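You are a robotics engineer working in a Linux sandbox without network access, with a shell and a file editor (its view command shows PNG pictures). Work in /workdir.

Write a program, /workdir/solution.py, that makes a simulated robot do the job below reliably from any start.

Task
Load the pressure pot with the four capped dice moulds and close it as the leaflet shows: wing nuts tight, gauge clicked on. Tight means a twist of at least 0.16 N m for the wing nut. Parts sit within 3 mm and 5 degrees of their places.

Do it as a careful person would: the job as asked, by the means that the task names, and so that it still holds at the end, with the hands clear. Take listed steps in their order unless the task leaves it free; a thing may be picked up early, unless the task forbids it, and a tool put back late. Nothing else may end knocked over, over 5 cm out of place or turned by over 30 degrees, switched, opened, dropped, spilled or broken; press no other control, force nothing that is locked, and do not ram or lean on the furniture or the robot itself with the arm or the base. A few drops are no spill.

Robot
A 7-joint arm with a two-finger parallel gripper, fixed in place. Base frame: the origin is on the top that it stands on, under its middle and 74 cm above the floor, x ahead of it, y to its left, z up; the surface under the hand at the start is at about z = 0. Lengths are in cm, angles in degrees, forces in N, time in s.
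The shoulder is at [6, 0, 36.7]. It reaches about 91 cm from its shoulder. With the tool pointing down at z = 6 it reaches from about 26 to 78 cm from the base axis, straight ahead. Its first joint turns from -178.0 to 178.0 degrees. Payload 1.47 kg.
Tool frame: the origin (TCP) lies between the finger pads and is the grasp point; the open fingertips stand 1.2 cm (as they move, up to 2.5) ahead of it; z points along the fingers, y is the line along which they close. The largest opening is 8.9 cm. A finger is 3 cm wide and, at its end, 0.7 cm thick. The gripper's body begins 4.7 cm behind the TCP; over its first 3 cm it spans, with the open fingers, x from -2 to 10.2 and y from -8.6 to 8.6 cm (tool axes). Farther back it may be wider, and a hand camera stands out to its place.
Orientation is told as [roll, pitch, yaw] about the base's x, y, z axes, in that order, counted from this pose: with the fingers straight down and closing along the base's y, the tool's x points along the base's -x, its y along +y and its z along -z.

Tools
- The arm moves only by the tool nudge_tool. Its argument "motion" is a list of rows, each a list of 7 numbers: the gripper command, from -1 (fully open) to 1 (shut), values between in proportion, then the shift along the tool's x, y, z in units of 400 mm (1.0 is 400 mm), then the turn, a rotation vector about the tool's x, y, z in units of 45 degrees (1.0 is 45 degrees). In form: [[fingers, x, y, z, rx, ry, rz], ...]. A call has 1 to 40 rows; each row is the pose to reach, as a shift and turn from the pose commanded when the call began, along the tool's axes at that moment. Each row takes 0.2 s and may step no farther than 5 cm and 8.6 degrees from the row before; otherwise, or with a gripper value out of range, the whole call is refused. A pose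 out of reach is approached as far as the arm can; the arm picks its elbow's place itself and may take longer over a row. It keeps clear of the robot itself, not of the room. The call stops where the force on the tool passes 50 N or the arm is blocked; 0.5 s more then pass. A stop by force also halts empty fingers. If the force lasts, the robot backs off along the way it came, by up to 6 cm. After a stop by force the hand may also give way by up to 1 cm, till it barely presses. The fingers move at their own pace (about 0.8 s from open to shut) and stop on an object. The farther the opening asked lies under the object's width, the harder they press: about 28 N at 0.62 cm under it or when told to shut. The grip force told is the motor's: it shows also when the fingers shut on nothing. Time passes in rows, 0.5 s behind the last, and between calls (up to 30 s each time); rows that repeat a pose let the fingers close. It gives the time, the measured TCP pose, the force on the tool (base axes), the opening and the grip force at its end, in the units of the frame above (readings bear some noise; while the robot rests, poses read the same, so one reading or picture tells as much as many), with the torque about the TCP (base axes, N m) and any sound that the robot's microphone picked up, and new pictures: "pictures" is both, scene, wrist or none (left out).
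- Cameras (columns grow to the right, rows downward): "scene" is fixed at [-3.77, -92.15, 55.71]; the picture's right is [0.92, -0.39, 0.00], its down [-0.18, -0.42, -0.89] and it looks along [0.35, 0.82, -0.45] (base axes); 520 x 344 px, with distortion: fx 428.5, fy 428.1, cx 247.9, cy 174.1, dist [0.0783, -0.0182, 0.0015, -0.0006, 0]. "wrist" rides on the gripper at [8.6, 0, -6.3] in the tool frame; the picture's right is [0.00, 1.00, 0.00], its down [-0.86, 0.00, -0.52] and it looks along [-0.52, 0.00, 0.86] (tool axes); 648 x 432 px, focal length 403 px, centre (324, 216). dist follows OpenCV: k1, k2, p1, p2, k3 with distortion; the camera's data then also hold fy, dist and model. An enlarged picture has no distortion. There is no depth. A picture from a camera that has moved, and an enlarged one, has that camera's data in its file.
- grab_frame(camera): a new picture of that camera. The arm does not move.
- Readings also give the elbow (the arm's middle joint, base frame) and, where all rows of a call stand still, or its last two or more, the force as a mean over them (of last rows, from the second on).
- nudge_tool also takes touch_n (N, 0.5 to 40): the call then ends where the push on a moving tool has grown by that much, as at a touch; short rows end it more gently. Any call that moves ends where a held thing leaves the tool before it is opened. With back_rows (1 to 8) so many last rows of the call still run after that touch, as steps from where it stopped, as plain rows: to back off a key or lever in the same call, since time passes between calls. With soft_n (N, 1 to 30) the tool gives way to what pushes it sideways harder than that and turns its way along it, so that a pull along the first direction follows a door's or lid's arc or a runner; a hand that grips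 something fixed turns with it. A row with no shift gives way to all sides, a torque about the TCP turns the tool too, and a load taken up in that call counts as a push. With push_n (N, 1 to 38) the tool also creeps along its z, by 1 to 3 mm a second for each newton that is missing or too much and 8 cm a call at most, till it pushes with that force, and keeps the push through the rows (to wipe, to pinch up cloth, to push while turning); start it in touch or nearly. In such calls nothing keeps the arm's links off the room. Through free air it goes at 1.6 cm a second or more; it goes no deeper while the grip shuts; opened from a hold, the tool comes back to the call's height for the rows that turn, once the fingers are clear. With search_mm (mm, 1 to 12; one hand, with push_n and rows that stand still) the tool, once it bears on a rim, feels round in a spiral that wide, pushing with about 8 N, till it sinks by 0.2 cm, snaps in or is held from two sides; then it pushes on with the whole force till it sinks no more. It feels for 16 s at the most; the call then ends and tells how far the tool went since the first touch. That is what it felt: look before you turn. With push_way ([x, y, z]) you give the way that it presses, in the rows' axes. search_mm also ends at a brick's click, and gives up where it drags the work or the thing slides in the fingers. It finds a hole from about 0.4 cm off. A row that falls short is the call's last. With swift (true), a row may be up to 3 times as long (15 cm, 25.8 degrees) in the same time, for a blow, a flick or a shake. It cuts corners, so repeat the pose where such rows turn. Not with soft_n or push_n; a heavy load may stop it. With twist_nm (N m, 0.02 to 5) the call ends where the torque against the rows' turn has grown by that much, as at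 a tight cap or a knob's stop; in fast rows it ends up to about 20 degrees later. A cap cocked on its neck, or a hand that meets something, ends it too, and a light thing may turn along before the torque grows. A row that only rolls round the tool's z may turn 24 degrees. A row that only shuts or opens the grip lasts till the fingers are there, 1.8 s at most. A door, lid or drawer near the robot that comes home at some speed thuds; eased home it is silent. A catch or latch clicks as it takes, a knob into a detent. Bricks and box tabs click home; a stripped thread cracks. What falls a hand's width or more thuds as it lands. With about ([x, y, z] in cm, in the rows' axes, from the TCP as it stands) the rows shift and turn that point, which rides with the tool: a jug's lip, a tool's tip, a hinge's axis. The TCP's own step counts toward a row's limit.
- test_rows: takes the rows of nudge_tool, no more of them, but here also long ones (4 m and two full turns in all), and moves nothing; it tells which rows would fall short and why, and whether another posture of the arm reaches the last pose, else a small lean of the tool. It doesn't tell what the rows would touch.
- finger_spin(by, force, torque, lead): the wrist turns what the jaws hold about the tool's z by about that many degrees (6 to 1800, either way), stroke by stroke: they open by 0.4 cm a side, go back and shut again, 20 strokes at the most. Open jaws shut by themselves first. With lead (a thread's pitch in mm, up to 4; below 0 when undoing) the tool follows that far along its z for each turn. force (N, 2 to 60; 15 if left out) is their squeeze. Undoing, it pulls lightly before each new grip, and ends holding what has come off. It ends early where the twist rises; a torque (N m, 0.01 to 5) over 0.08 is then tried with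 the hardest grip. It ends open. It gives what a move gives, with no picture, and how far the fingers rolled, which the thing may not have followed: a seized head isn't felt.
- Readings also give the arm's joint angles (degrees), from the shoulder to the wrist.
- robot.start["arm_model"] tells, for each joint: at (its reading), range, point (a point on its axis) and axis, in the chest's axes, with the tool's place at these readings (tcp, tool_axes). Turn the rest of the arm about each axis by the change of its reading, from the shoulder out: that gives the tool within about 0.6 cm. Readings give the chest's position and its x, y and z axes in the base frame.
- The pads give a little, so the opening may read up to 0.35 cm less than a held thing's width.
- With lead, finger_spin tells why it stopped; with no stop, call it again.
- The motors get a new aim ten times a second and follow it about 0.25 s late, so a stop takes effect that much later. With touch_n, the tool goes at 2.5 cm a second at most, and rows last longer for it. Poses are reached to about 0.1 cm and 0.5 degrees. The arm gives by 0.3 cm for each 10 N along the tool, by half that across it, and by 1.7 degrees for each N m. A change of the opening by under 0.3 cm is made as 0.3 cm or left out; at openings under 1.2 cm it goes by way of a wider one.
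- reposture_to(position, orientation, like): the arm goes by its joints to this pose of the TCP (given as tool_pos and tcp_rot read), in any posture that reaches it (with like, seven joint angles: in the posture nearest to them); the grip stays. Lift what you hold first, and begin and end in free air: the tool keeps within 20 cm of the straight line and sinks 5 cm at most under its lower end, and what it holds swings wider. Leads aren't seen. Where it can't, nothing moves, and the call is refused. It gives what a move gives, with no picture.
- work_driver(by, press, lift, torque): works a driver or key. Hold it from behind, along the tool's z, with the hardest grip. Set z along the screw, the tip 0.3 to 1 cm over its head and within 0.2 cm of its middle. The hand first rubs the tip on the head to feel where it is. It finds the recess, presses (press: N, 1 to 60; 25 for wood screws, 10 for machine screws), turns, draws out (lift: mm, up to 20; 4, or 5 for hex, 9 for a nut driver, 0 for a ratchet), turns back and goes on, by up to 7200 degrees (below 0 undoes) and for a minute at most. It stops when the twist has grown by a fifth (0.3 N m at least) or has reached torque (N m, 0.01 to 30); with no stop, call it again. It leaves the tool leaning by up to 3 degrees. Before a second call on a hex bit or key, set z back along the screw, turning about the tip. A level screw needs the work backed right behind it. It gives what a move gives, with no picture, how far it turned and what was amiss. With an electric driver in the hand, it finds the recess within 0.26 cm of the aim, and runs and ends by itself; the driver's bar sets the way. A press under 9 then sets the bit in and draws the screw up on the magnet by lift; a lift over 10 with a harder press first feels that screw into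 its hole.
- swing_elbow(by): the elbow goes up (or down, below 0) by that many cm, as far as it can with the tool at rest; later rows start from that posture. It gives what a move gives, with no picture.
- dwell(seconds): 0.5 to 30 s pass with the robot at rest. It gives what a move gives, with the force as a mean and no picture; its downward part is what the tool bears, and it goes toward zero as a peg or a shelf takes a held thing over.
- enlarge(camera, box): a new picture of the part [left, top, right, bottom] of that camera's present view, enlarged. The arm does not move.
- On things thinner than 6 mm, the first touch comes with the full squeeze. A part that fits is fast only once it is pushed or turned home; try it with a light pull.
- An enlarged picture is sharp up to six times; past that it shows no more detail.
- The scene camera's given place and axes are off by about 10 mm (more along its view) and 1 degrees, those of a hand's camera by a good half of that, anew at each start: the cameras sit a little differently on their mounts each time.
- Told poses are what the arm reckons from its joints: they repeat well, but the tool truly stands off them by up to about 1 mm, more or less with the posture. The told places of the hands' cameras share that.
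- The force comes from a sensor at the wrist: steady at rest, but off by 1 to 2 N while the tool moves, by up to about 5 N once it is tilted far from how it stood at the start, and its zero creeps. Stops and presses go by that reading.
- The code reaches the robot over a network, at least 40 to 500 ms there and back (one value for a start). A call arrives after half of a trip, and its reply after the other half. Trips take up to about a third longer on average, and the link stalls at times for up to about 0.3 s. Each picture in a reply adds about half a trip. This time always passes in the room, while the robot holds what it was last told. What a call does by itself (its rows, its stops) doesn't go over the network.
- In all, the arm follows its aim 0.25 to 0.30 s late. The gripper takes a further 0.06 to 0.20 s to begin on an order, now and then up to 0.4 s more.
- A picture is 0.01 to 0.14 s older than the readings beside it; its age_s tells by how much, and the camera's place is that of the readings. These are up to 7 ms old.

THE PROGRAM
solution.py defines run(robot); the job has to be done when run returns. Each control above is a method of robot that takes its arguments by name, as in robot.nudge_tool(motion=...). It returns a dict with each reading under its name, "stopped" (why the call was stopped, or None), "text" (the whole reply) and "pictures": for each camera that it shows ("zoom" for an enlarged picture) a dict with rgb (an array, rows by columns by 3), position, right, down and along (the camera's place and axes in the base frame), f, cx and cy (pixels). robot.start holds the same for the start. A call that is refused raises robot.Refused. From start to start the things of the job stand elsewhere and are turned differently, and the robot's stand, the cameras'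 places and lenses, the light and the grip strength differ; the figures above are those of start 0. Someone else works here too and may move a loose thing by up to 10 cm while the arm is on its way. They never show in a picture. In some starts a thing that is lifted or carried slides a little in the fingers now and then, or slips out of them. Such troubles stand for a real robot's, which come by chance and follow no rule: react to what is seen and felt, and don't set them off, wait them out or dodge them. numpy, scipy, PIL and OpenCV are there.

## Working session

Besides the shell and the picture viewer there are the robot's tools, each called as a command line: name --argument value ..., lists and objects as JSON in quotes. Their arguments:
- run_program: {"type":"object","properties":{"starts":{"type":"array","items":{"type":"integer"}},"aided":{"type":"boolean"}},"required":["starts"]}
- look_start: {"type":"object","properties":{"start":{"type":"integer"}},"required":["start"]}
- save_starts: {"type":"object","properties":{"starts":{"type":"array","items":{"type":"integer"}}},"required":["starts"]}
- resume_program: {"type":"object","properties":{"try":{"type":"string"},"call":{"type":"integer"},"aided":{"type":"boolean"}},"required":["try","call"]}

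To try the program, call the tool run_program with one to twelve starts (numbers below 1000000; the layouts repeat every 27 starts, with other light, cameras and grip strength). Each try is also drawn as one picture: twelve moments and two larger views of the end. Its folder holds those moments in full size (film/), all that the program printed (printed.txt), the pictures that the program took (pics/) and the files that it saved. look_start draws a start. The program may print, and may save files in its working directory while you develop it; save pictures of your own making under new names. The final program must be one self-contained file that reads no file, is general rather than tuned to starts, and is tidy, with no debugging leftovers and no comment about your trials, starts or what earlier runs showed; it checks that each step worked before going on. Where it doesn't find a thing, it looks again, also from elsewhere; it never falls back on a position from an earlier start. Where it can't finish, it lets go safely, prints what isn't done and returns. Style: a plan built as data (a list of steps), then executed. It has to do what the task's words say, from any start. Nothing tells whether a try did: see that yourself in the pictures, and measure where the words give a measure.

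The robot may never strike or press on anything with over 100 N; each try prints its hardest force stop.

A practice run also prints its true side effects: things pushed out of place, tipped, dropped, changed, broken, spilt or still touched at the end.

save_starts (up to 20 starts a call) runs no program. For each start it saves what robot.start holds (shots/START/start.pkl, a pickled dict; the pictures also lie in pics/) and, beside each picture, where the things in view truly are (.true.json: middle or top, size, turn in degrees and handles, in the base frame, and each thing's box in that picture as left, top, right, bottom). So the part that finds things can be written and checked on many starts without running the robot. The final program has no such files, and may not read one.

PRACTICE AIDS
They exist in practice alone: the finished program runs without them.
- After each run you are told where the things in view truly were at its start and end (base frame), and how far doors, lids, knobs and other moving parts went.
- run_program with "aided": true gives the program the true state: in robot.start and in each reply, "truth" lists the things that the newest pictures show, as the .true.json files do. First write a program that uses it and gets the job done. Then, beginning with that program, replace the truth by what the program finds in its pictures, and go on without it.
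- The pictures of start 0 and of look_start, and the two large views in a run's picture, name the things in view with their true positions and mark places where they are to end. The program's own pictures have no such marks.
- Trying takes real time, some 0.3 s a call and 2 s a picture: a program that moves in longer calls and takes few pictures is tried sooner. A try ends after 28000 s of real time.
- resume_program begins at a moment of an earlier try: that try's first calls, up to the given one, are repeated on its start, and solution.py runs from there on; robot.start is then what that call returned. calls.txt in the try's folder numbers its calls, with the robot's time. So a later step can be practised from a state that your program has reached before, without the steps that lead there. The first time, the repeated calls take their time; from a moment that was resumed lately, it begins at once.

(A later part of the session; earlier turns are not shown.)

```bash
cd /workdir && ls && wc -l src/* && cat build.sh && cat ed.py
```

```text
__pycache__
at.py
build.sh
cal0.py
dev.py
e40.py
e41.py
e42.py
e43.py
e44.py
e45.py
e46.py
e47.py
e48.py
e49.py
e50.py
e51.py
ed.py
kin.py
kin0.py
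lg.sh
lib.py
lib_old.py
log.txt
m0.npy
meas.py
mkres.py
mon.txt
mont.py
o1.txt
o2.txt
off.py
pics
runs
shots
sl.sh
solution.py
src
src_bak32
start0
t1.py
t10.py
t11.py
t12.py
t13.py
t14.py
t15.py
t16.py
t17.py
t18.py
t19.py
t2.py
t20.py
t21.py
t22.py
t23.py
t24.py
t25.py
t26.py
t27.py
t28.py
t3.py
t30.py
t31.py
t32.py
t33.py
t34.py
t35.py
t36.py
t37.py
t38.py
t39.py
t4.py
t40.py
t41.py
t42.py
t43.py
t44.py
t45.py
t46.py
t47.py
t48.py
t49.py
t5.py
t50.py
t51.py
t52.py
t53.py
t54.py
t55.py
t6.py
t7.py
t8.py
t9.py
tab.py
x1.py
x2.py
x3.py
x4.py
x5.py
x6.py
x7.py
x8.py
x9.py
x_collect.py
    57 src/DEBUG.py
   103 src/a_head.py
   308 src/b_shapes.py
    66 src/c_kin.py
   192 src/d_fit.py
   305 src/e_arm.py
   233 src/f_grasp.py
   145 src/g_find.py
   257 src/h_bench.py
   294 src/i_hand.py
   182 src/j_job.py
  2142 total
#!/bin/bash
# lib.py = all sources + debug; solution.py = lib + experiment file, or (no argument) the final program without DEV lines
cd /workdir; cat src/[a-z]_*.py src/DEBUG.py > lib.py
if [ -n "$1" ]; then cat lib.py "$1" > solution.py; else cat src/[a-z]_*.py | grep -v '# DEV$' > solution.py; fi
def sub(path, old, new):
    path = '/workdir/src/' + path
    s = open(path).read()
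    assert s.count(old) == 1, (path, old, s.count(old))
    open(path, 'w').write(s.replace(old, new))
def between(path, a, b, new):
    path = '/workdir/src/' + path
    s = open(path).read()
    assert s.count(a) == 1, (path, a, s.count(a))
    i = s.index(a); j = s.index(b, i + 1) if b else len(s)
    open(path, 'w').write(s[:i] + new + s[j:])
```

```bash
cd /workdir && cat src/f_grasp.py
```

```text
# ---------------------------------------------------------------- choosing grasps

@dataclass(frozen=True)
class Grip:
    """A way to take a thing: across a width, on an upright band (on its axis or aside), from some of its sides.

    With a skew, the two pads meet it so far to either side of the band, and the fingertips sweep the ground.
    """
    width: float
    low: float
    high: float
    sides: tuple = tuple(range(0, 360, 15))
    aside: float = 0.0
    skew: float = 0.0


HUB = Grip(2 * HUB_RADIUS, 0.05, HUB_TOP - 0.05, (0, 180))
GRIPS = {
    CARRIER: [Grip(1.8, 4.85, 6.3)],
    MOULD: [Grip(4.0, 0.1, 2.95)],
    CAP: [Grip(4.0, CAP_PLUG, 1.65)],
    COVER: [Grip(2 * BLOCK_HALF, 0.8, BLOCK_TOP - 0.05, (0, 180))],
    NUT: [HUB, Grip(4.0, 1.3, 2.15, (90, 270)), Grip(3.95, 1.5, 2.15, (72, 108, 252, 288), skew=0.55),
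          *(Grip(0.38, 1.0, 2.1, (0, 180), aside) for aside in (-1.5, 1.5))],
    GAUGE: [Grip(4.4, 1.95, 3.65)],
}
RELEASE, WING_ROOM, SHOVE = 0.9, 3.4, 8.0


@dataclass(eq=False)
class Hold:
    """The tool's pose on a thing that is turned so that the jaws close along its y axis."""
    grip: Grip
    pose: np.ndarray
    cost: float = 0.0


@dataclass(eq=False)
class Place:
    """A pose for a held thing, turned as in a Hold by its side (None if any side will do).

    The hand comes down to it from the height of its rise, and must be able to turn it by its twist.
    """
    pose: np.ndarray
    rise: float
    side: float = None
    twist: float = 0.0
    cost: float = 0.0

    def suits(self, side, period):
        return self.side is None or abs(wrap(side - self.side, period)) < 8

    def poses(self, hold):
        """The tool's poses above the place, at it, and turned on by its twist."""
        turned = [self.pose @ turn(Z, -angle) @ hold.pose for angle in np.arange(0, self.twist + 1, 29.8)]
        return [shift(z=self.rise) @ turned[0], shift(z=self.rise / 2) @ turned[0], *turned]


@lru_cache
def holds(shape, grip):
    """All the poses in which the pads cover enough of the grip's band; those that cover more cost less."""
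    length, tip = grip.high - grip.low, tip_reach(grip.width)
    band = np.outer(np.linspace(grip.low, grip.high, 40), Z) + grip.aside * X
    bands = [band - grip.skew * X, band + grip.skew * X]
    wider = apply(turn(Z, -grip.sides[0]), shape.skin)
    wider = wider[np.abs(wider[:, 1]) > grip.width / 2 + 0.05] if grip.aside else wider[:0]
    heights = np.arange(max(grip.low + 0.05, grip.high - 2.1), grip.high, max(0.15, length / 12))
    found = []
    for lean in sorted({*range(-180, 180, 10), -15, -5, 5, 15}):
        spots = [(0, 0)] + [(0, 1.0), (-1.1, 0.2), (1.1, 0.2)] * (abs(lean) > 20)
        spots = [(aside, depth) for aside in (-0.8, 0, 0.8) for depth in (0.62, 0.7)] if grip.skew else spots
        for height, (aside, depth) in itertools.product(heights[::1 + (abs(lean) > 20 and length > 1)], spots):
            pose = shift(grip.aside, 0, height) @ turn(Y, lean) @ DOWN @ shift(aside, 0, depth - tip)
            x, _, z = apply(inverse(pose), bands).T
            covered = length * np.mean((np.abs(x) < 1.4) & (z < tip) & (z > tip - 3.5), 0).min()
            x, _, beyond = apply(inverse(pose), wider).T
            if covered > 0.55 and (z > tip - 3).all() and ((np.abs(x) > 1.7) | (beyond > tip + 0.2)).all():
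                cost = 2.5 * (1 / min(covered, 2) - 1 / min(length, 2)) + abs(wrap(lean, 180)) / 60 + 0.2 * abs(aside)
                found.append(Hold(grip, pose, cost))
    return found


def crowding(pose, opening, things):
    """A cost for the hand's nearness to things; endless if it would touch one."""
    shape = hand_at(pose, opening).shape
    near = gaps(apply(pose, shape.skin), things, 0.035 * (tip_reach(opening) - shape.skin[:, 2]), 1.3)
    return np.inf if near.min() < 0.08 else float(np.maximum(0.2 / near - 0.25, 0).sum())


def reach_cost(poses, things):
    return max(chains(poses, things)[0].min(initial=np.inf) - 1.3, 0) / 2


def cheapest(options):
    """A choice of about the least total cost. Each gives its costs one by one, so that poor ones are dropped early."""
    heap = [(0.0, index, *option) for index, option in enumerate(options)]
    while heap:
        total, index, choice, costs = heapq.heappop(heap)
        cost = next(costs, None)
        if cost is None:
            return choice
        if cost < np.inf:
            heapq.heappush(heap, (total + cost - 0.15, index, choice, costs))
    return None


@dataclass(eq=False)
class Grasp:
    """A hold from a side of a thing, with the jaws' opening on the way in and the way back out."""
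    hold: Hold
    side: float
    opening: float = 0.0
    way: np.ndarray = None

    def poses(self, thing):
        """The tool's poses above the thing and on it."""
        at = thing.pose @ turn(Z, self.side) @ self.hold.pose
        return [shift(*self.way) @ at, shift(*self.way / 2) @ at, at]


class GraspPlanner:
    """Weighs the ways to take one thing and to put it somewhere, among the others. It shuns tool poses that were tried."""

    def __init__(self, thing, others, rise, tried):
        self.thing, self.others, self.rise, self.tried = thing, others, rise, tried
        self.solid = others + [COLUMN]
        for name in ("_shut_cost", "_way_in", "_pick_reach", "_put_room", "_put_reach", "_path_cost"):
            setattr(self, name, lru_cache(None)(getattr(self, name)))

    def _tool(self, hold, side):
        return self.thing.pose @ turn(Z, side) @ hold.pose

    def _is_new(self, at):
        return all(np.abs(at - pose)[:3, :3].max() > 0.25 or apart(at, pose) > 1 for pose in self.tried)

    def _shut_cost(self, hold, side):
        at = self._tool(hold, side)
        return crowding(at, hold.grip.width, self.solid) + angle_between(-at[:3, 2], Z) / 90 + 2 * abs(at[2, 1])

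    def _way_in(self, hold, side):
        at, options = self._tool(hold, side), []
        for way, spare in itertools.product((Z, unit(0.15 * Z - at[:3, 2])), (2.0, 0.9)):
            grasp = Grasp(hold, side, hold.grip.width + spare, way * self.rise)
            cost = max(crowding(pose, grasp.opening, self.solid + [self.thing]) for pose in grasp.poses(self.thing))
            if clearance(self.thing.skin + grasp.way, self.others) > 0.3:
                options.append((cost / 2, grasp))
            if cost < 0.1 + self._shut_cost(hold, side):
                break
        return min(options, key=lambda option: option[0], default=(np.inf, None))

    def _pick_reach(self, hold, side):
        return reach_cost(self._way_in(hold, side)[1].poses(self.thing)[::2], self.others)

    def _put_room(self, hold, place):
        poses = place.poses(hold)[2:]
        cost = 0.0
        for pose, spare in itertools.product(poses, (WING_ROOM if place.twist else RELEASE, 0)):
            cost = max(cost, crowding(pose, hold.grip.width + spare, self.solid))
            if cost == np.inf:
                return cost
        eye = apply(shift(z=1.5) @ poses[0], CAMERA)
        seat = apply(place.pose, self.thing.shape.skin * (1, 1, 0) + (0, 0, 1))
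        return cost + 2 * np.any([other.hides(seat, eye) for other in self.others if other.shape is POT], 0).mean()

    def _put_reach(self, hold, place):
        return reach_cost(place.poses(hold), self.others)

    def _costs(self, hold, side, place):
        yield hold.cost + place.cost
        yield self._shut_cost(hold, side)
        yield self._put_room(hold, place)
        yield self._way_in(hold, side)[0]
        yield self._put_reach(hold, place)
        yield self._pick_reach(hold, side)

    def grasp(self, places, grips, lean=180):
        """The best grasp from which the thing can go to one of the places, and that place; or None."""
        options = []
        for hold in (hold for grip in grips for hold in holds(self.thing.shape, grip) if angle_between(-hold.pose[:3, 2], Z) < lean):
            reachable = [place for place in places if (place.pose @ hold.pose)[2, 2] < -0.3]
            for side in hold.grip.sides:
                at = self._tool(hold, side)
                if at[2, 2] < -0.3 and self._is_new(at):
                    options += [((hold, side, place), self._costs(hold, side, place))
                                for place in reachable if place.suits(side, self.thing.shape.period or 15)]
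        choice = cheapest(options)
        return choice and (self._way_in(*choice[:2])[1], choice[2])

    def place(self, hold, places):
        """The best of the places for a thing that is already held, or None."""
        def costs(place):
            yield place.cost + self._put_room(hold, place)
            yield self._put_reach(hold, place)
        return cheapest([(place, costs(place)) for place in places])

    def _path_cost(self, *way):
        """A cost for sliding the thing along a way: the less room there is at its end, the more."""
        thing, way = self.thing, np.array(way)
        if any(clearance(thing.skin + share * way + 0.3 * Z, self.others) < -0.15 for share in (0.3, 0.6, 1)):
            return np.inf
        return max(12 - min(other.gap(thing.middle + way + 7 * Z) for other in self.others if other.bounds[1][2] > 2), 0)

    def _shove_costs(self, opening, poses, way):
        yield self._path_cost(*way) + angle_between(-poses[0][:3, 2], Z) / 45
        for pose in poses[2::-1]:
            yield crowding(pose, opening, self.solid + [self.thing]) / 3
        for pose, gape in zip(poses[2:], (0, 0, opening, opening)):
            yield crowding(pose, gape, self.solid) / 3
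        yield reach_cost(poses, self.others)

    def shove(self, frame):
        """A way to slide the thing toward open room, along a direction of a frame: the opening and the tool's poses; or None.

        The jaws either come down shut behind it and push, or open astride of it and drag it.
        """
        thing, skin, options = self.thing, hand_shape(1.8).skin, []
        outline, ground = thing.skin - thing.middle, thing.skin[:, 2].min()
        for spin, lean in itertools.product(range(0, 360, 30), range(-75, 76, 15)):
            attitude = placed(frame, 0) @ turn(Z, spin) @ turn(Y, lean) @ DOWN
            points, across = apply(attitude, skin), outline @ attitude[:3, 1]
            tip = np.r_[points[points[:, 2] < points[:, 2].min() + 0.8, :2].mean(0), points[:, 2].min()]
            astride = thing.middle + attitude[:3, 1] * (across.max() + across.min()) / 2
            for heading, up, level in itertools.product(range(0, 360, 30), (Z, -attitude[:3, 2]), (ground + 0.35, thing.middle[2] - 0.2)):
                way = (frame @ turn(Z, heading))[:3, 0]
                for opening, spot in ((0.0, thing.middle + way * ((outline @ way).min() - 2)), (np.ptp(across) + 1, astride)):
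                    start = placed(attitude, np.r_[spot[:2], level] - tip)
                    offsets = self.rise * up, self.rise / 2 * up, 0 * up, SHOVE / 2 * way, SHOVE * way, SHOVE * way + self.rise * up
                    poses = [shift(*offset) @ start for offset in offsets]
                    if self._is_new(start):
                        options.append(((opening, poses), self._shove_costs(opening, poses, (SHOVE - 0.5) * way)))
        return cheapest(options)
```

```bash
cd /workdir && cat src/i_hand.py
```

```text
# ---------------------------------------------------------------- picking and placing

SQUEEZE = 0.8
PITCH_HALF = 0.06
TIGHT = 0.35
IN_HAND = (0.5, 0.2, 0.5, 0.3, 10, 10)
HOPS = np.array([(x, y) for x in np.arange(-0.6, 0.61, 0.05) for y in np.arange(-0.6, 0.61, 0.05)])


class Hand:
    """Takes things, keeps watch on them in the fingers and sets them down."""

    def __init__(self, arm, bench):
        self.arm, self.bench = arm, bench
        self.grasp = self.gripped = None
        self.tried = []

    def rise(self, pose):
        """How far a thing has to be lifted from a pose to be in free air."""
        pot = self.bench.pot.pose
        return max(5.0, (pot[2, 3] + STUD_TOP + 1.5 - pose[2, 3]) * (apart(pose, pot) < 12))

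    def planner(self, thing):
        return GraspPlanner(thing, self.bench.things(thing), self.rise(thing.pose), self.tried)

    def spots(self, thing):
        """Places on the board to stand a thing on. Let go aslant, it falls upright; an overturned one may first be laid flat."""
        spot, tilt = self.bench.free_spot(thing), tilt_of(thing.pose)
        tilts = [0] + [-12, 12, -25, 25, -31, 31] * (tilt > 10) + [-90, 90] * (tilt > 105)
        lifts = [shift(z=-apply(turn(X, tilt), thing.shape.skin)[:, 2].min()) for tilt in tilts]
        return [Place(lift @ spot @ turn(Z, heading) @ turn(Y, tilt), 5.0, cost=min(abs(tilt), 60) / 12)
                for heading in range(0, 360, 45) for tilt, lift in zip(tilts, lifts)]

    def grip(self, thing, grasp, views, place):
        """Takes hold of a thing, after a last look from just above it."""
        arm, bench, width = self.arm, self.bench, grasp.hold.grip.width
        arm.fingers(grasp.opening)
        self.tried.append(grasp.poses(thing)[-1])
        if not arm.go(grasp.poses(thing), bench.things(), chains(place.poses(grasp.hold), bench.things(thing))):
            raise Trouble("there is no way to it")
        last, blockers = [arm.close_up(thing.skin)], bench.things(thing, TABLE)
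        seen = refine(replace(thing), last, blockers, NUDGED)
        log("hover", seen.pose[:3, 3] - thing.pose[:3, 3], seen.score, *truth(seen))  # DEV
        if seen.score < 0.6 * thing.score or apart(seen.pose, thing.pose) > 0.5:
            raise Trouble("it is no longer where it was")
        thing.pose = refine(seen, views + 2 * last, blockers, STANDING if angle_between(thing.underside, -Z) < 0.2 else FREE).pose
        at = grasp.poses(thing)[-1]
        arm.move(placed(at, at[:3, 3] + 0.2 * grasp.way), touch_n=6)
        if not arm.reply["stopped"]:
            arm.move(at, 0.25, touch_n=5)
        if arm.reply["stopped"] or np.linalg.norm((arm.pose - at)[:3, 3]) > 0.6:
            raise Trouble("the fingers do not get round it")
        arm.settle(at)
        if grasp.hold.grip.skew and clearance(hand_at(at, width).skin, [TABLE, bench.board]) < 0.5:
            arm.fingers(width + 0.7)
            arm.move(shift(z=-0.5) @ at, 0.06, touch_n=3)
            arm.move(shift(z=0.1) @ arm.pose)
        arm.fingers(width - SQUEEZE)
        log("grip", arm.opening, arm.reply["grip_force"], arm.force, (inverse(arm.pose) @ at)[:3, 3])  # DEV
        if abs(arm.opening + 0.1 - width) > min(0.35, 0.6 * width) or arm.reply["grip_force"] < 5:
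            arm.fingers(grasp.opening)
            raise Trouble("the jaws did not close on it")
        short = (inverse(arm.pose) @ at)[:3, 3] * (1, 0, 1)
        arm.held = Thing(thing.shape, shift(*short) @ inverse(at) @ thing.pose)
        self.grasp, arm.width = grasp, arm.opening
        self._note_grip()

    def take(self, thing, grasp, views, place):
        """Picks a loose thing up."""
        self.grip(thing, grasp, views, place)
        self.bench.loose.remove(thing)
        above, _, at = grasp.poses(thing)
        if self.arm.move(shift(*0.6 * unit(grasp.way + 3 * Z)) @ at, 0.3, touch_n=18)["stopped"]:
            self.arm.move(at, 0.3)
            self.release(grasp.opening - grasp.hold.grip.width, 1.0)
            self.bench.loose.append(thing)
            raise Trouble("it is caught on something")
        self.arm.move(above, 2.0)
        if self.gripped.score < 0.5:
            self._note_grip()

    def shove(self, thing):
        """Slides a loose thing that cannot be grasped where it lies some way aside."""
        arm, bench = self.arm, self.bench
        choice = self.planner(thing).shove(bench.board.pose)
        if not choice:
            self.tried = []
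            bench.loose.sort(key=lambda other: other is thing)
            raise Trouble("there is no way to grasp it")
        opening, (above, _, start, _, end, _) = choice
        self.tried.append(start)
        arm.fingers(opening)
        if not arm.go(choice[1], bench.things()):
            raise Trouble("there is no way to it")
        if arm.move(start, 0.5, touch_n=5)["stopped"]:
            raise Trouble("the fingers met something")
        arm.fingers(0)
        log("SHOVE", opening, arm.opening, arm.force, 180 - tilt_of(arm.pose))  # DEV
        arm.move(end, 0.5, touch_n=8)
        way = (arm.pose - start)[:3, 3]
        log("SHOVED", way, arm.reply["stopped"], arm.opening)  # DEV
        thing.pose, thing.doubt = shift(*way - 0.5 * unit(way)) @ thing.pose, 0.6
        if opening:
            arm.fingers(opening)
        else:
            arm.move(shift(*-0.5 * unit(way)) @ arm.pose)
        arm.free = arm.move(shift(*way) @ above, 2.0, touch_n=10)["tool_pos"]

    def _own_view(self):
        return self.arm.close_up(self.arm.load.skin, 1.2).from_hand()

    def _note_grip(self):
        """Notes how the held thing looks in the fingers, to tell later whether it has slid."""
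        self.gripped = refine(replace(self.arm.held), [self._own_view()], (), IN_HAND)
        log("gripped", self.gripped.middle - self.arm.held.middle, turn_vector(self.gripped.pose @ inverse(self.arm.held.pose)), self.gripped.score, *truth(self.arm.load))  # DEV

    def watch(self):
        """Looks whether the held thing has slid in the fingers; if so, notes how it lies now."""
        before, view = self.gripped, self._own_view()
        seen = refine(replace(before), [view], (), IN_HAND)
        if seen.score < 0.8 * before.score:
            middle = shift(*before.middle)
            for tip, spin in sorted(itertools.product(range(-30, 31, 10), (0, -9, 9)), key=np.linalg.norm):
                other = Thing(before.shape, middle @ turn(Y, tip) @ turn(Z, spin) @ inverse(middle) @ before.pose)
                refine(other, [view], (), (0.6, 0.1, 0.6, 0.3, 10, 10), (1.5, *FINE))
                seen = other if other.score > seen.score + 0.05 else seen
        slide = seen.pose @ inverse(before.pose)
        slid = np.linalg.norm(seen.middle - before.middle) > 0.2 or np.abs(turn_vector(slide)).max() > 2.5
        log("in hand", seen.middle - before.middle, turn_vector(slide), seen.score, *truth(self.arm.load))  # DEV
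        if slid:
            self.arm.held.pose, self.gripped = slide @ self.arm.held.pose, seen
            log("SLID", *truth(self.arm.load))  # DEV
        return slid

    def carry(self, place):
        """Brings the held thing above a place, and gives the pose that it is to have there."""
        if not self.arm.go(place.poses(self.grasp.hold), self.bench.things()):
            raise Trouble("there is no way to its place")
        self.watch()
        return place.pose @ turn(Z, -self.grasp.side)

    def lower(self, pose, entry, play, force, jams):
        """Lowers the held thing to a pose in a hole or on a peg that begins so far above it.

        Where it lands on a rim, or so many times where it is wedged, it hops to the likeliest spot that is left,
        which lies the way the rim pushes it.
        """
        arm, finds = self.arm, np.linalg.norm(HOPS - HOPS[:, None], axis=2) < play
        for hop in range(16):
            if hop % 5 == 3:
                arm.move(shift(z=2) @ arm.pose, 1.0)
            if not hop or hop % 5 == 3 and self.watch():
                goal = pose @ inverse(arm.held.pose)
                chance, hint = np.exp(-(HOPS ** 2).sum(1) / 0.03) + 0.01 * np.exp(-(HOPS ** 2).sum(1) / 0.2), 1
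                if arm.move(shift(z=entry + 0.9) @ goal, touch_n=6)["stopped"]:
                    raise Trouble("something is in its way")
            aim = shift(*HOPS[(finds @ (chance * hint)).argmax()]) @ goal
            arm.move(shift(z=entry + 0.3) @ aim, 0.3, touch_n=6)
            arm.settle(shift(z=entry + 0.3) @ aim, 1)
            still = arm.lean()
            for _ in range(4):
                arm.move(shift(z=-0.3) @ aim, max(0.07, entry / 30), touch_n=force)
                push = arm.lean(0.12) - still
                landed, aside = (arm.pose - goal)[:3, 3], np.linalg.norm(push[:2])
                log("down", (aim - goal)[:2, 3], landed, push)  # DEV
                if push[2] > 1.5:
                    break
            if landed[2] < 0.1 + entry / 5:
                if aside < 1.5 or not jams:
                    return
                jams -= 1
            chance[np.linalg.norm(HOPS - landed[:2], axis=1) < play] *= 0.15
            hint = np.exp(unit(HOPS - landed[:2]) @ unit(push[:2]) * np.clip(1.5 * aside - 0.6, 0, 3))
            arm.move(shift(z=0.3) @ arm.pose)
        raise Trouble("it does not go in")

    def release(self, spare, rise):
        """Lets go and lifts the hand clear."""
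        arm, self.arm.held = self.arm, None
        arm.fingers(self.grasp.hold.grip.width + spare)
        arm.free = arm.move(shift(z=rise) @ arm.pose, 2.0)["tool_pos"]

    def set_down(self, place=None):
        """Stands the held thing on a free spot of the board."""
        arm, thing = self.arm, self.arm.load
        place = place or self.planner(thing).place(self.grasp.hold, self.spots(thing))
        if not place:
            raise Trouble("there is no room to set it down")
        pose = self.carry(place)
        thing.pose, thing.doubt = shift(z=BOARD_TOP - Thing(thing.shape, pose).skin[:, 2].min()) @ pose, 0.6
        goal = thing.pose @ inverse(arm.held.pose)
        arm.move(shift(z=1.2) @ goal, touch_n=5)
        with suppress(Slip):
            arm.move(shift(z=-0.4) @ goal, 0.15, touch_n=3)
        self.release(2.5, place.rise)
        self.bench.loose.insert(0, thing)

    def stand_clear(self):
        """Leaves the hand empty and in free air; what cannot be carried to a free spot is lowered where it is."""
        arm = self.arm
        with suppress(Trouble, arm.robot.Refused):
            arm.withdraw()
            if arm.held:
                self.set_down()
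        if arm.held:
            with suppress(Slip):
                arm.move(shift(z=-arm.load.skin[:, 2].min()) @ arm.pose, 1.0, touch_n=4)
            self.release(RELEASE, 5.0)

    def is_fast(self):
        """Tries with a light pull whether the held thing is caught."""
        arm, pose = self.arm, self.arm.pose
        arm.rest()
        arm.move(shift(z=0.7) @ pose, 0.07, touch_n=7)
        caught = bool(arm.reply["stopped"])
        log("pull", caught, (arm.pose - pose)[:3, 3], arm.force)  # DEV
        arm.move(pose, 0.2, touch_n=10)
        return caught

    def _regrip(self, offset):
        """Opens clear of the wings, goes half a turn back and by an offset in the base frame, and shuts again."""
        arm = self.arm
        offset = arm.pose[:3, :3].T @ offset
        arm.asked = HUB.width + WING_ROOM
        rows = [arm.row()] * 2 + [arm.row(share * offset, -180 * share * Z) for share in (*np.linspace(0, 1, 9)[1:], 1)]
        arm.asked = HUB.width - SQUEEZE
        arm.run(rows + [arm.row(offset, -180 * Z)] * 3)
        if arm.reply["stopped"] or arm.opening > arm.width + 0.4:
            raise Trouble("the jaws did not close on the nut")

    def _tighten(self, room, zero):
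        """Turns slowly through the room that is left of a stroke; says whether the nut has become tight."""
        arm = self.arm
        for _ in range(30):
            twist = arm.twist() - zero
            if twist > TIGHT or room < (-25 if twist > 0.15 else 2):
                break
            room -= arm.roll(3, 1.5) if twist > 0.15 or arm.reply["stopped"] else arm.roll(min(room, 60), 2, twist_nm=0.2)
            log("  creep", arm.twist() - zero, arm.opening, bearing(arm.pose[:3, 0]))  # DEV
        return arm.twist() - zero > TIGHT

    def screw(self, height):
        """Screws the held nut down from so high over its seat, half a turn at a time, till it is tight."""
        arm = self.arm
        level, lowest, caught = arm.pose[2, 3], arm.pose[2, 3] - height, False
        zero, still = arm.twist(), arm.force
        for stroke in range(26):
            options = {} if caught else {"push_n": 5}
            turned = arm.roll(180, 22.5, caught * PITCH_HALF, twist_nm=0.12, **options)
            log("stroke", stroke, turned, arm.pose[:3, 3], arm.force - still, arm.twist() - zero, arm.opening)  # DEV
            if self._tighten(180 - turned, zero):
                return
            pushed = (arm.force - still)[:2]
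            caught = caught or stroke % 2 and self.is_fast()
            level = max(lowest, level - PITCH_HALF * bool(caught))
            self._regrip(np.r_[0.01 * (pushed - pushed.clip(-3, 3)), level - arm.pose[2, 3]])
        raise Trouble("the nut does not get tight")

    def face(self, seat):
        """Turns the held gauge on its coupling till its dial reads as its seat wants it."""
        arm = self.arm
        for _ in range(3):
            self.watch()
            dial = read_dial(arm.load, [arm.close_up(arm.load.skin, 1.2)])
            off = bearing((inverse(seat) @ dial)[:3, 0])
            log("face", off, *truth(Thing(GAUGE, dial)))  # DEV
            if abs(off) < 1.8:
                break
            arm.run([arm.row(angles=share * off * Z) for share in np.linspace(0.05, 1, 20)], twist_nm=0.3)

    def click(self, seat):
        """Pushes the held gauge home; says whether it has snapped in."""
        arm = self.arm
        self.face(seat)
        pose = arm.pose
        arm.move(shift(z=-1.1) @ pose, 0.1, touch_n=26)
        log("click", arm.force, (arm.pose - pose)[:3, 3], arm.reply.get("heard"), arm.reply["stopped"])  # DEV
        arm.move(shift(z=0.03 * max(arm.force[2], 0)) @ arm.pose, 0.3)
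        fast = self.is_fast()
        if not fast:
            self.face(seat)
        return fast

    def press(self, thing):
        """Presses on top of a thing with the shut fingers, from just above it."""
        arm, pose = self.arm, self.arm.pose
        arm.fingers(0)
        top = placed(pose, apply(thing.pose, (0, 0, thing.shape.height + tip_reach(0))))
        arm.move(shift(z=0.8) @ top, touch_n=6)
        arm.move(shift(z=-1.3) @ top, 0.1, touch_n=28)
        log("press", arm.force, (arm.pose - top)[:3, 3], arm.reply.get("heard"), arm.reply["stopped"])  # DEV
        arm.move(pose)
```

```bash
cd /workdir && cat src/j_job.py
```

```text
# ---------------------------------------------------------------- the job

@dataclass(eq=False)
class Step:
    """A part to fit: what it goes on and its pose there.

    It meets that part at the entry's height over its seat, with some play, and slides on under some force.
    A part that has to be fixed then rests short of its seat, by its travel.
    """
    name: str
    shape: Shape
    base: str
    seat: np.ndarray
    entry: float
    play: float = 0.14
    force: float = 2.5
    fixing: str = None
    travel: float = 0.0


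# A step that comes up a second time is looked over, and only done again if its part has come off.
CAPPING = [Step(f"cap {k}", CAP, f"mould {k}", shift(z=MOULD.height - CAP_PLUG), CAP_PLUG) for k in range(1, 5)]
PLAN = [
    Step("carrier", CARRIER, "pot", shift(z=POT_FLOOR), POT_GASKET - POT_FLOOR, play=0.25, force=5),
    *(Step(f"mould {k}", MOULD, "carrier", shift(*at, CARRIER_FLOOR), RING_TOP - CARRIER_FLOOR)
      for k, at in enumerate(RINGS, 1)),
    *CAPPING,
    *CAPPING[:-1],
    Step("cover", COVER, "pot", shift(z=POT_GASKET), STUD_TOP - POT_GASKET, play=0.11, force=7),
    *(Step(f"wing nut {k}", NUT, "pot", shift(*STUDS[stud], COVER_LEVEL), STUD_TOP - COVER_LEVEL, force=4, fixing="screw", travel=0.8)
      for k, stud in enumerate((0, 2, 1, 3), 1)),
    Step("gauge", GAUGE, "cover", shift(z=BLOCK_TOP), 1.3, force=9, fixing="click", travel=0.1),
]


class Job:
    def __init__(self, robot):
        self.arm = Arm(robot)
        self.bench = Bench(self.arm, Counter(step.shape for step in set(PLAN)))
        self.hand = Hand(self.arm, self.bench)

    def seat(self, step):
        return self.bench.seated[step.base].pose @ step.seat

    def seats(self, step):
        seat, screw = self.seat(step), step.fixing == "screw"
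        return [Place(seat @ turn(Z, side), self.hand.rise(seat), None if screw else side, 180 * screw)
                for side in (GRIPS[step.shape][0].sides if step.shape is COVER else range(0, 360, 15))]

    def fetch(self, step):
        """Takes a part in a grasp that suits its seat, standing it up on the board first if need be."""
        hand, shape = self.hand, step.shape
        for _ in range(5):
            thing, views = self.bench.find(shape)
            planner = hand.planner(thing)
            choice = planner.grasp(self.seats(step), GRIPS[shape][:1], 21 if shape in (MOULD, CAP) else 1)
            if choice:
                hand.take(thing, choice[0], views, choice[1])
                return choice[1]
            choice = planner.grasp(hand.spots(thing), GRIPS[shape])
            if choice:
                log("REGRASP", choice[0].hold.grip.width, tilt_of(choice[0].hold.pose), tilt_of(choice[1].pose))  # DEV
                hand.take(thing, choice[0], views, choice[1])
                hand.set_down(choice[1])
            else:
                hand.shove(thing)
        raise Trouble("it does not come to stand upright")

    def aim(self, step, place):
        """Carries the part above its seat, looks at the seat once more and gives the pose for the part."""
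        arm, bench, base = self.arm, self.bench, self.bench.seated[step.base]
        pose = self.hand.carry(place)
        if step.shape is COVER:
            return pose
        view = arm.close_up(Thing(step.shape, pose).skin, 1.0)
        seen = refine(replace(base), [view], bench.things(base, TABLE) + [arm.load], SHIFTED, (0.35, *FINE))
        log("base", seen.pose[:3, 3] - base.pose[:3, 3], seen.score, *truth(seen))  # DEV
        if seen.score > 0.35 and apart(seen.pose, base.pose) < 0.6:
            return seen.pose @ inverse(base.pose) @ pose
        if not bench.pot_stands(arm.view(), arm.load):
            raise Trouble("the pot is not where it was")
        return pose

    def sits(self, step, seen):
        """Whether a part is seen on its seat, or on its way there if it is yet to be fixed."""
        off = inverse(self.seat(step)) @ seen.pose
        log("check", step.name, off[:3, 3], turn_vector(off), seen.score, *truth(seen))  # DEV
        turned = not step.fixing and step.shape.period and abs(wrap(bearing(off[:3, 0]), step.shape.period)) > 4
        astray = np.linalg.norm(off[:2, 3]) > (0.8 if step.fixing else 0.5) or off[2, 3] > step.travel + 0.45
        return seen.score > 0.3 and tilt_of(off) < 4.5 and not turned and not astray

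    def see(self, step):
        """Looks at a fitted part and notes its pose; gives the views. One that is not on its seat is loose again."""
        bench, thing, views = self.bench, self.bench.seated[step.name], []
        spins = [thing.pose @ spin for spin in attitudes(step.shape, (0,))] if step.fixing else [thing.pose]
        for _ in range(2):
            views = bench.looks(thing, 2, views=views, leans=(8, 20, 30), margin=2.5)
            seen = locate(step.shape, views, thing.middle, spins, bench.things(thing, TABLE), 0.6, (0.3, 0.3, 0.5, 4, 4, 20))
            if self.sits(step, seen):
                pose = read_dial(seen, views) if step.shape is GAUGE else seen.pose
                level = (pose if step.fixing else self.seat(step))[2, 3]
                thing.pose, thing.score = placed(upright(pose), (*pose[:2, 3], level)), seen.score
                return views
        del bench.seated[step.name]
        bench.loose.insert(0, replace(seen, doubt=0.3))
        raise Trouble("it does not sit in its place")

    def put(self, step):
        """Brings a part onto its seat and keeps hold of it."""
        pose = self.aim(step, self.fetch(step))
        self.hand.lower(shift(z=step.travel) @ pose, step.entry - step.travel, step.play, step.force, 0 if step.fixing else 2)
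        self.bench.seated[step.name] = Thing(step.shape, pose)

    def hold_again(self, step):
        """Takes hold of a part that is on its seat but not fixed yet."""
        views, thing = self.see(step), self.bench.seated[step.name]
        places = [Place(thing.pose @ turn(Z, side), 5.0, side, 180 * (step.fixing == "screw")) for side in GRIPS[step.shape][0].sides]
        choice = self.hand.planner(thing).grasp(places, GRIPS[step.shape][:1], 1)
        if not choice:
            raise Trouble("there is no way to grasp it")
        self.hand.grip(thing, choice[0], views, choice[1])

    def fit(self, step):
        hand = self.hand
        if step.name not in self.bench.seated:
            self.put(step)
        elif step.fixing:
            self.hold_again(step)
        thing, seat, fixed = self.bench.seated[step.name], self.seat(step), True
        try:
            if step.fixing == "screw":
                hand.screw(self.arm.load.pose[2, 3] - seat[2, 3])
            elif step.fixing == "click":
                fixed = hand.click(seat)
        finally:
            if self.arm.held:
                left = self.arm.load.pose
                thing.pose = placed(aligned(left, seat, step.shape.period), (*left[:2, 3], seat[2, 3]))
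                hand.release(WING_ROOM if step.fixing else RELEASE, hand.rise(seat))
        if not fixed:
            hand.press(thing)
            raise Trouble("it has not snapped in")
        if step.fixing == "screw":
            self.bench.follow_pot()
            thing.pose = placed(thing.pose, self.seat(step)[:3, 3])
        self.see(step)
        if thing.pose[2, 3] > seat[2, 3] + 0.55:
            raise Trouble("it is not home")
        log("dial", angle_between(thing.pose[:3, 0], seat[:3, 0]), *truth(thing)) if step.shape is GAUGE else 0  # DEV
        if step.shape is GAUGE and angle_between(thing.pose[:3, 0], seat[:3, 0]) > 3.5:
            raise Trouble("its dial is askew")

    def do(self, step):
        """Carries out a step, and begins it anew after any trouble; says whether it is done."""
        self.hand.tried = []
        for attempt in range(16):
            try:
                self.arm.withdraw()
                if self.arm.held:
                    self.hand.set_down()
                if attempt % 4 == 3:
                    self.bench.survey()
                elif attempt or not self.bench.seated:
                    self.bench.follow_pot()
                self.fit(step)
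                return True
            except (Trouble, self.arm.robot.Refused) as trouble:
                print(f"{step.name}: {trouble}")
                log("TROUBLE", step.name, trouble)  # DEV
                if isinstance(trouble, Slip) and step.name not in self.bench.seated:
                    log("SLIP at", trouble.load.middle, tilt_of(trouble.load.pose))  # DEV
                    self.bench.note_fall(trouble.load)
        return False


def run(robot):
    job = Job(robot)
    left = dict.fromkeys(step.name for step in itertools.dropwhile(job.do, PLAN))
    job.hand.stand_clear()
    print(f"Not done: {', '.join(left)}." if left else "The pot is loaded and closed.")
```

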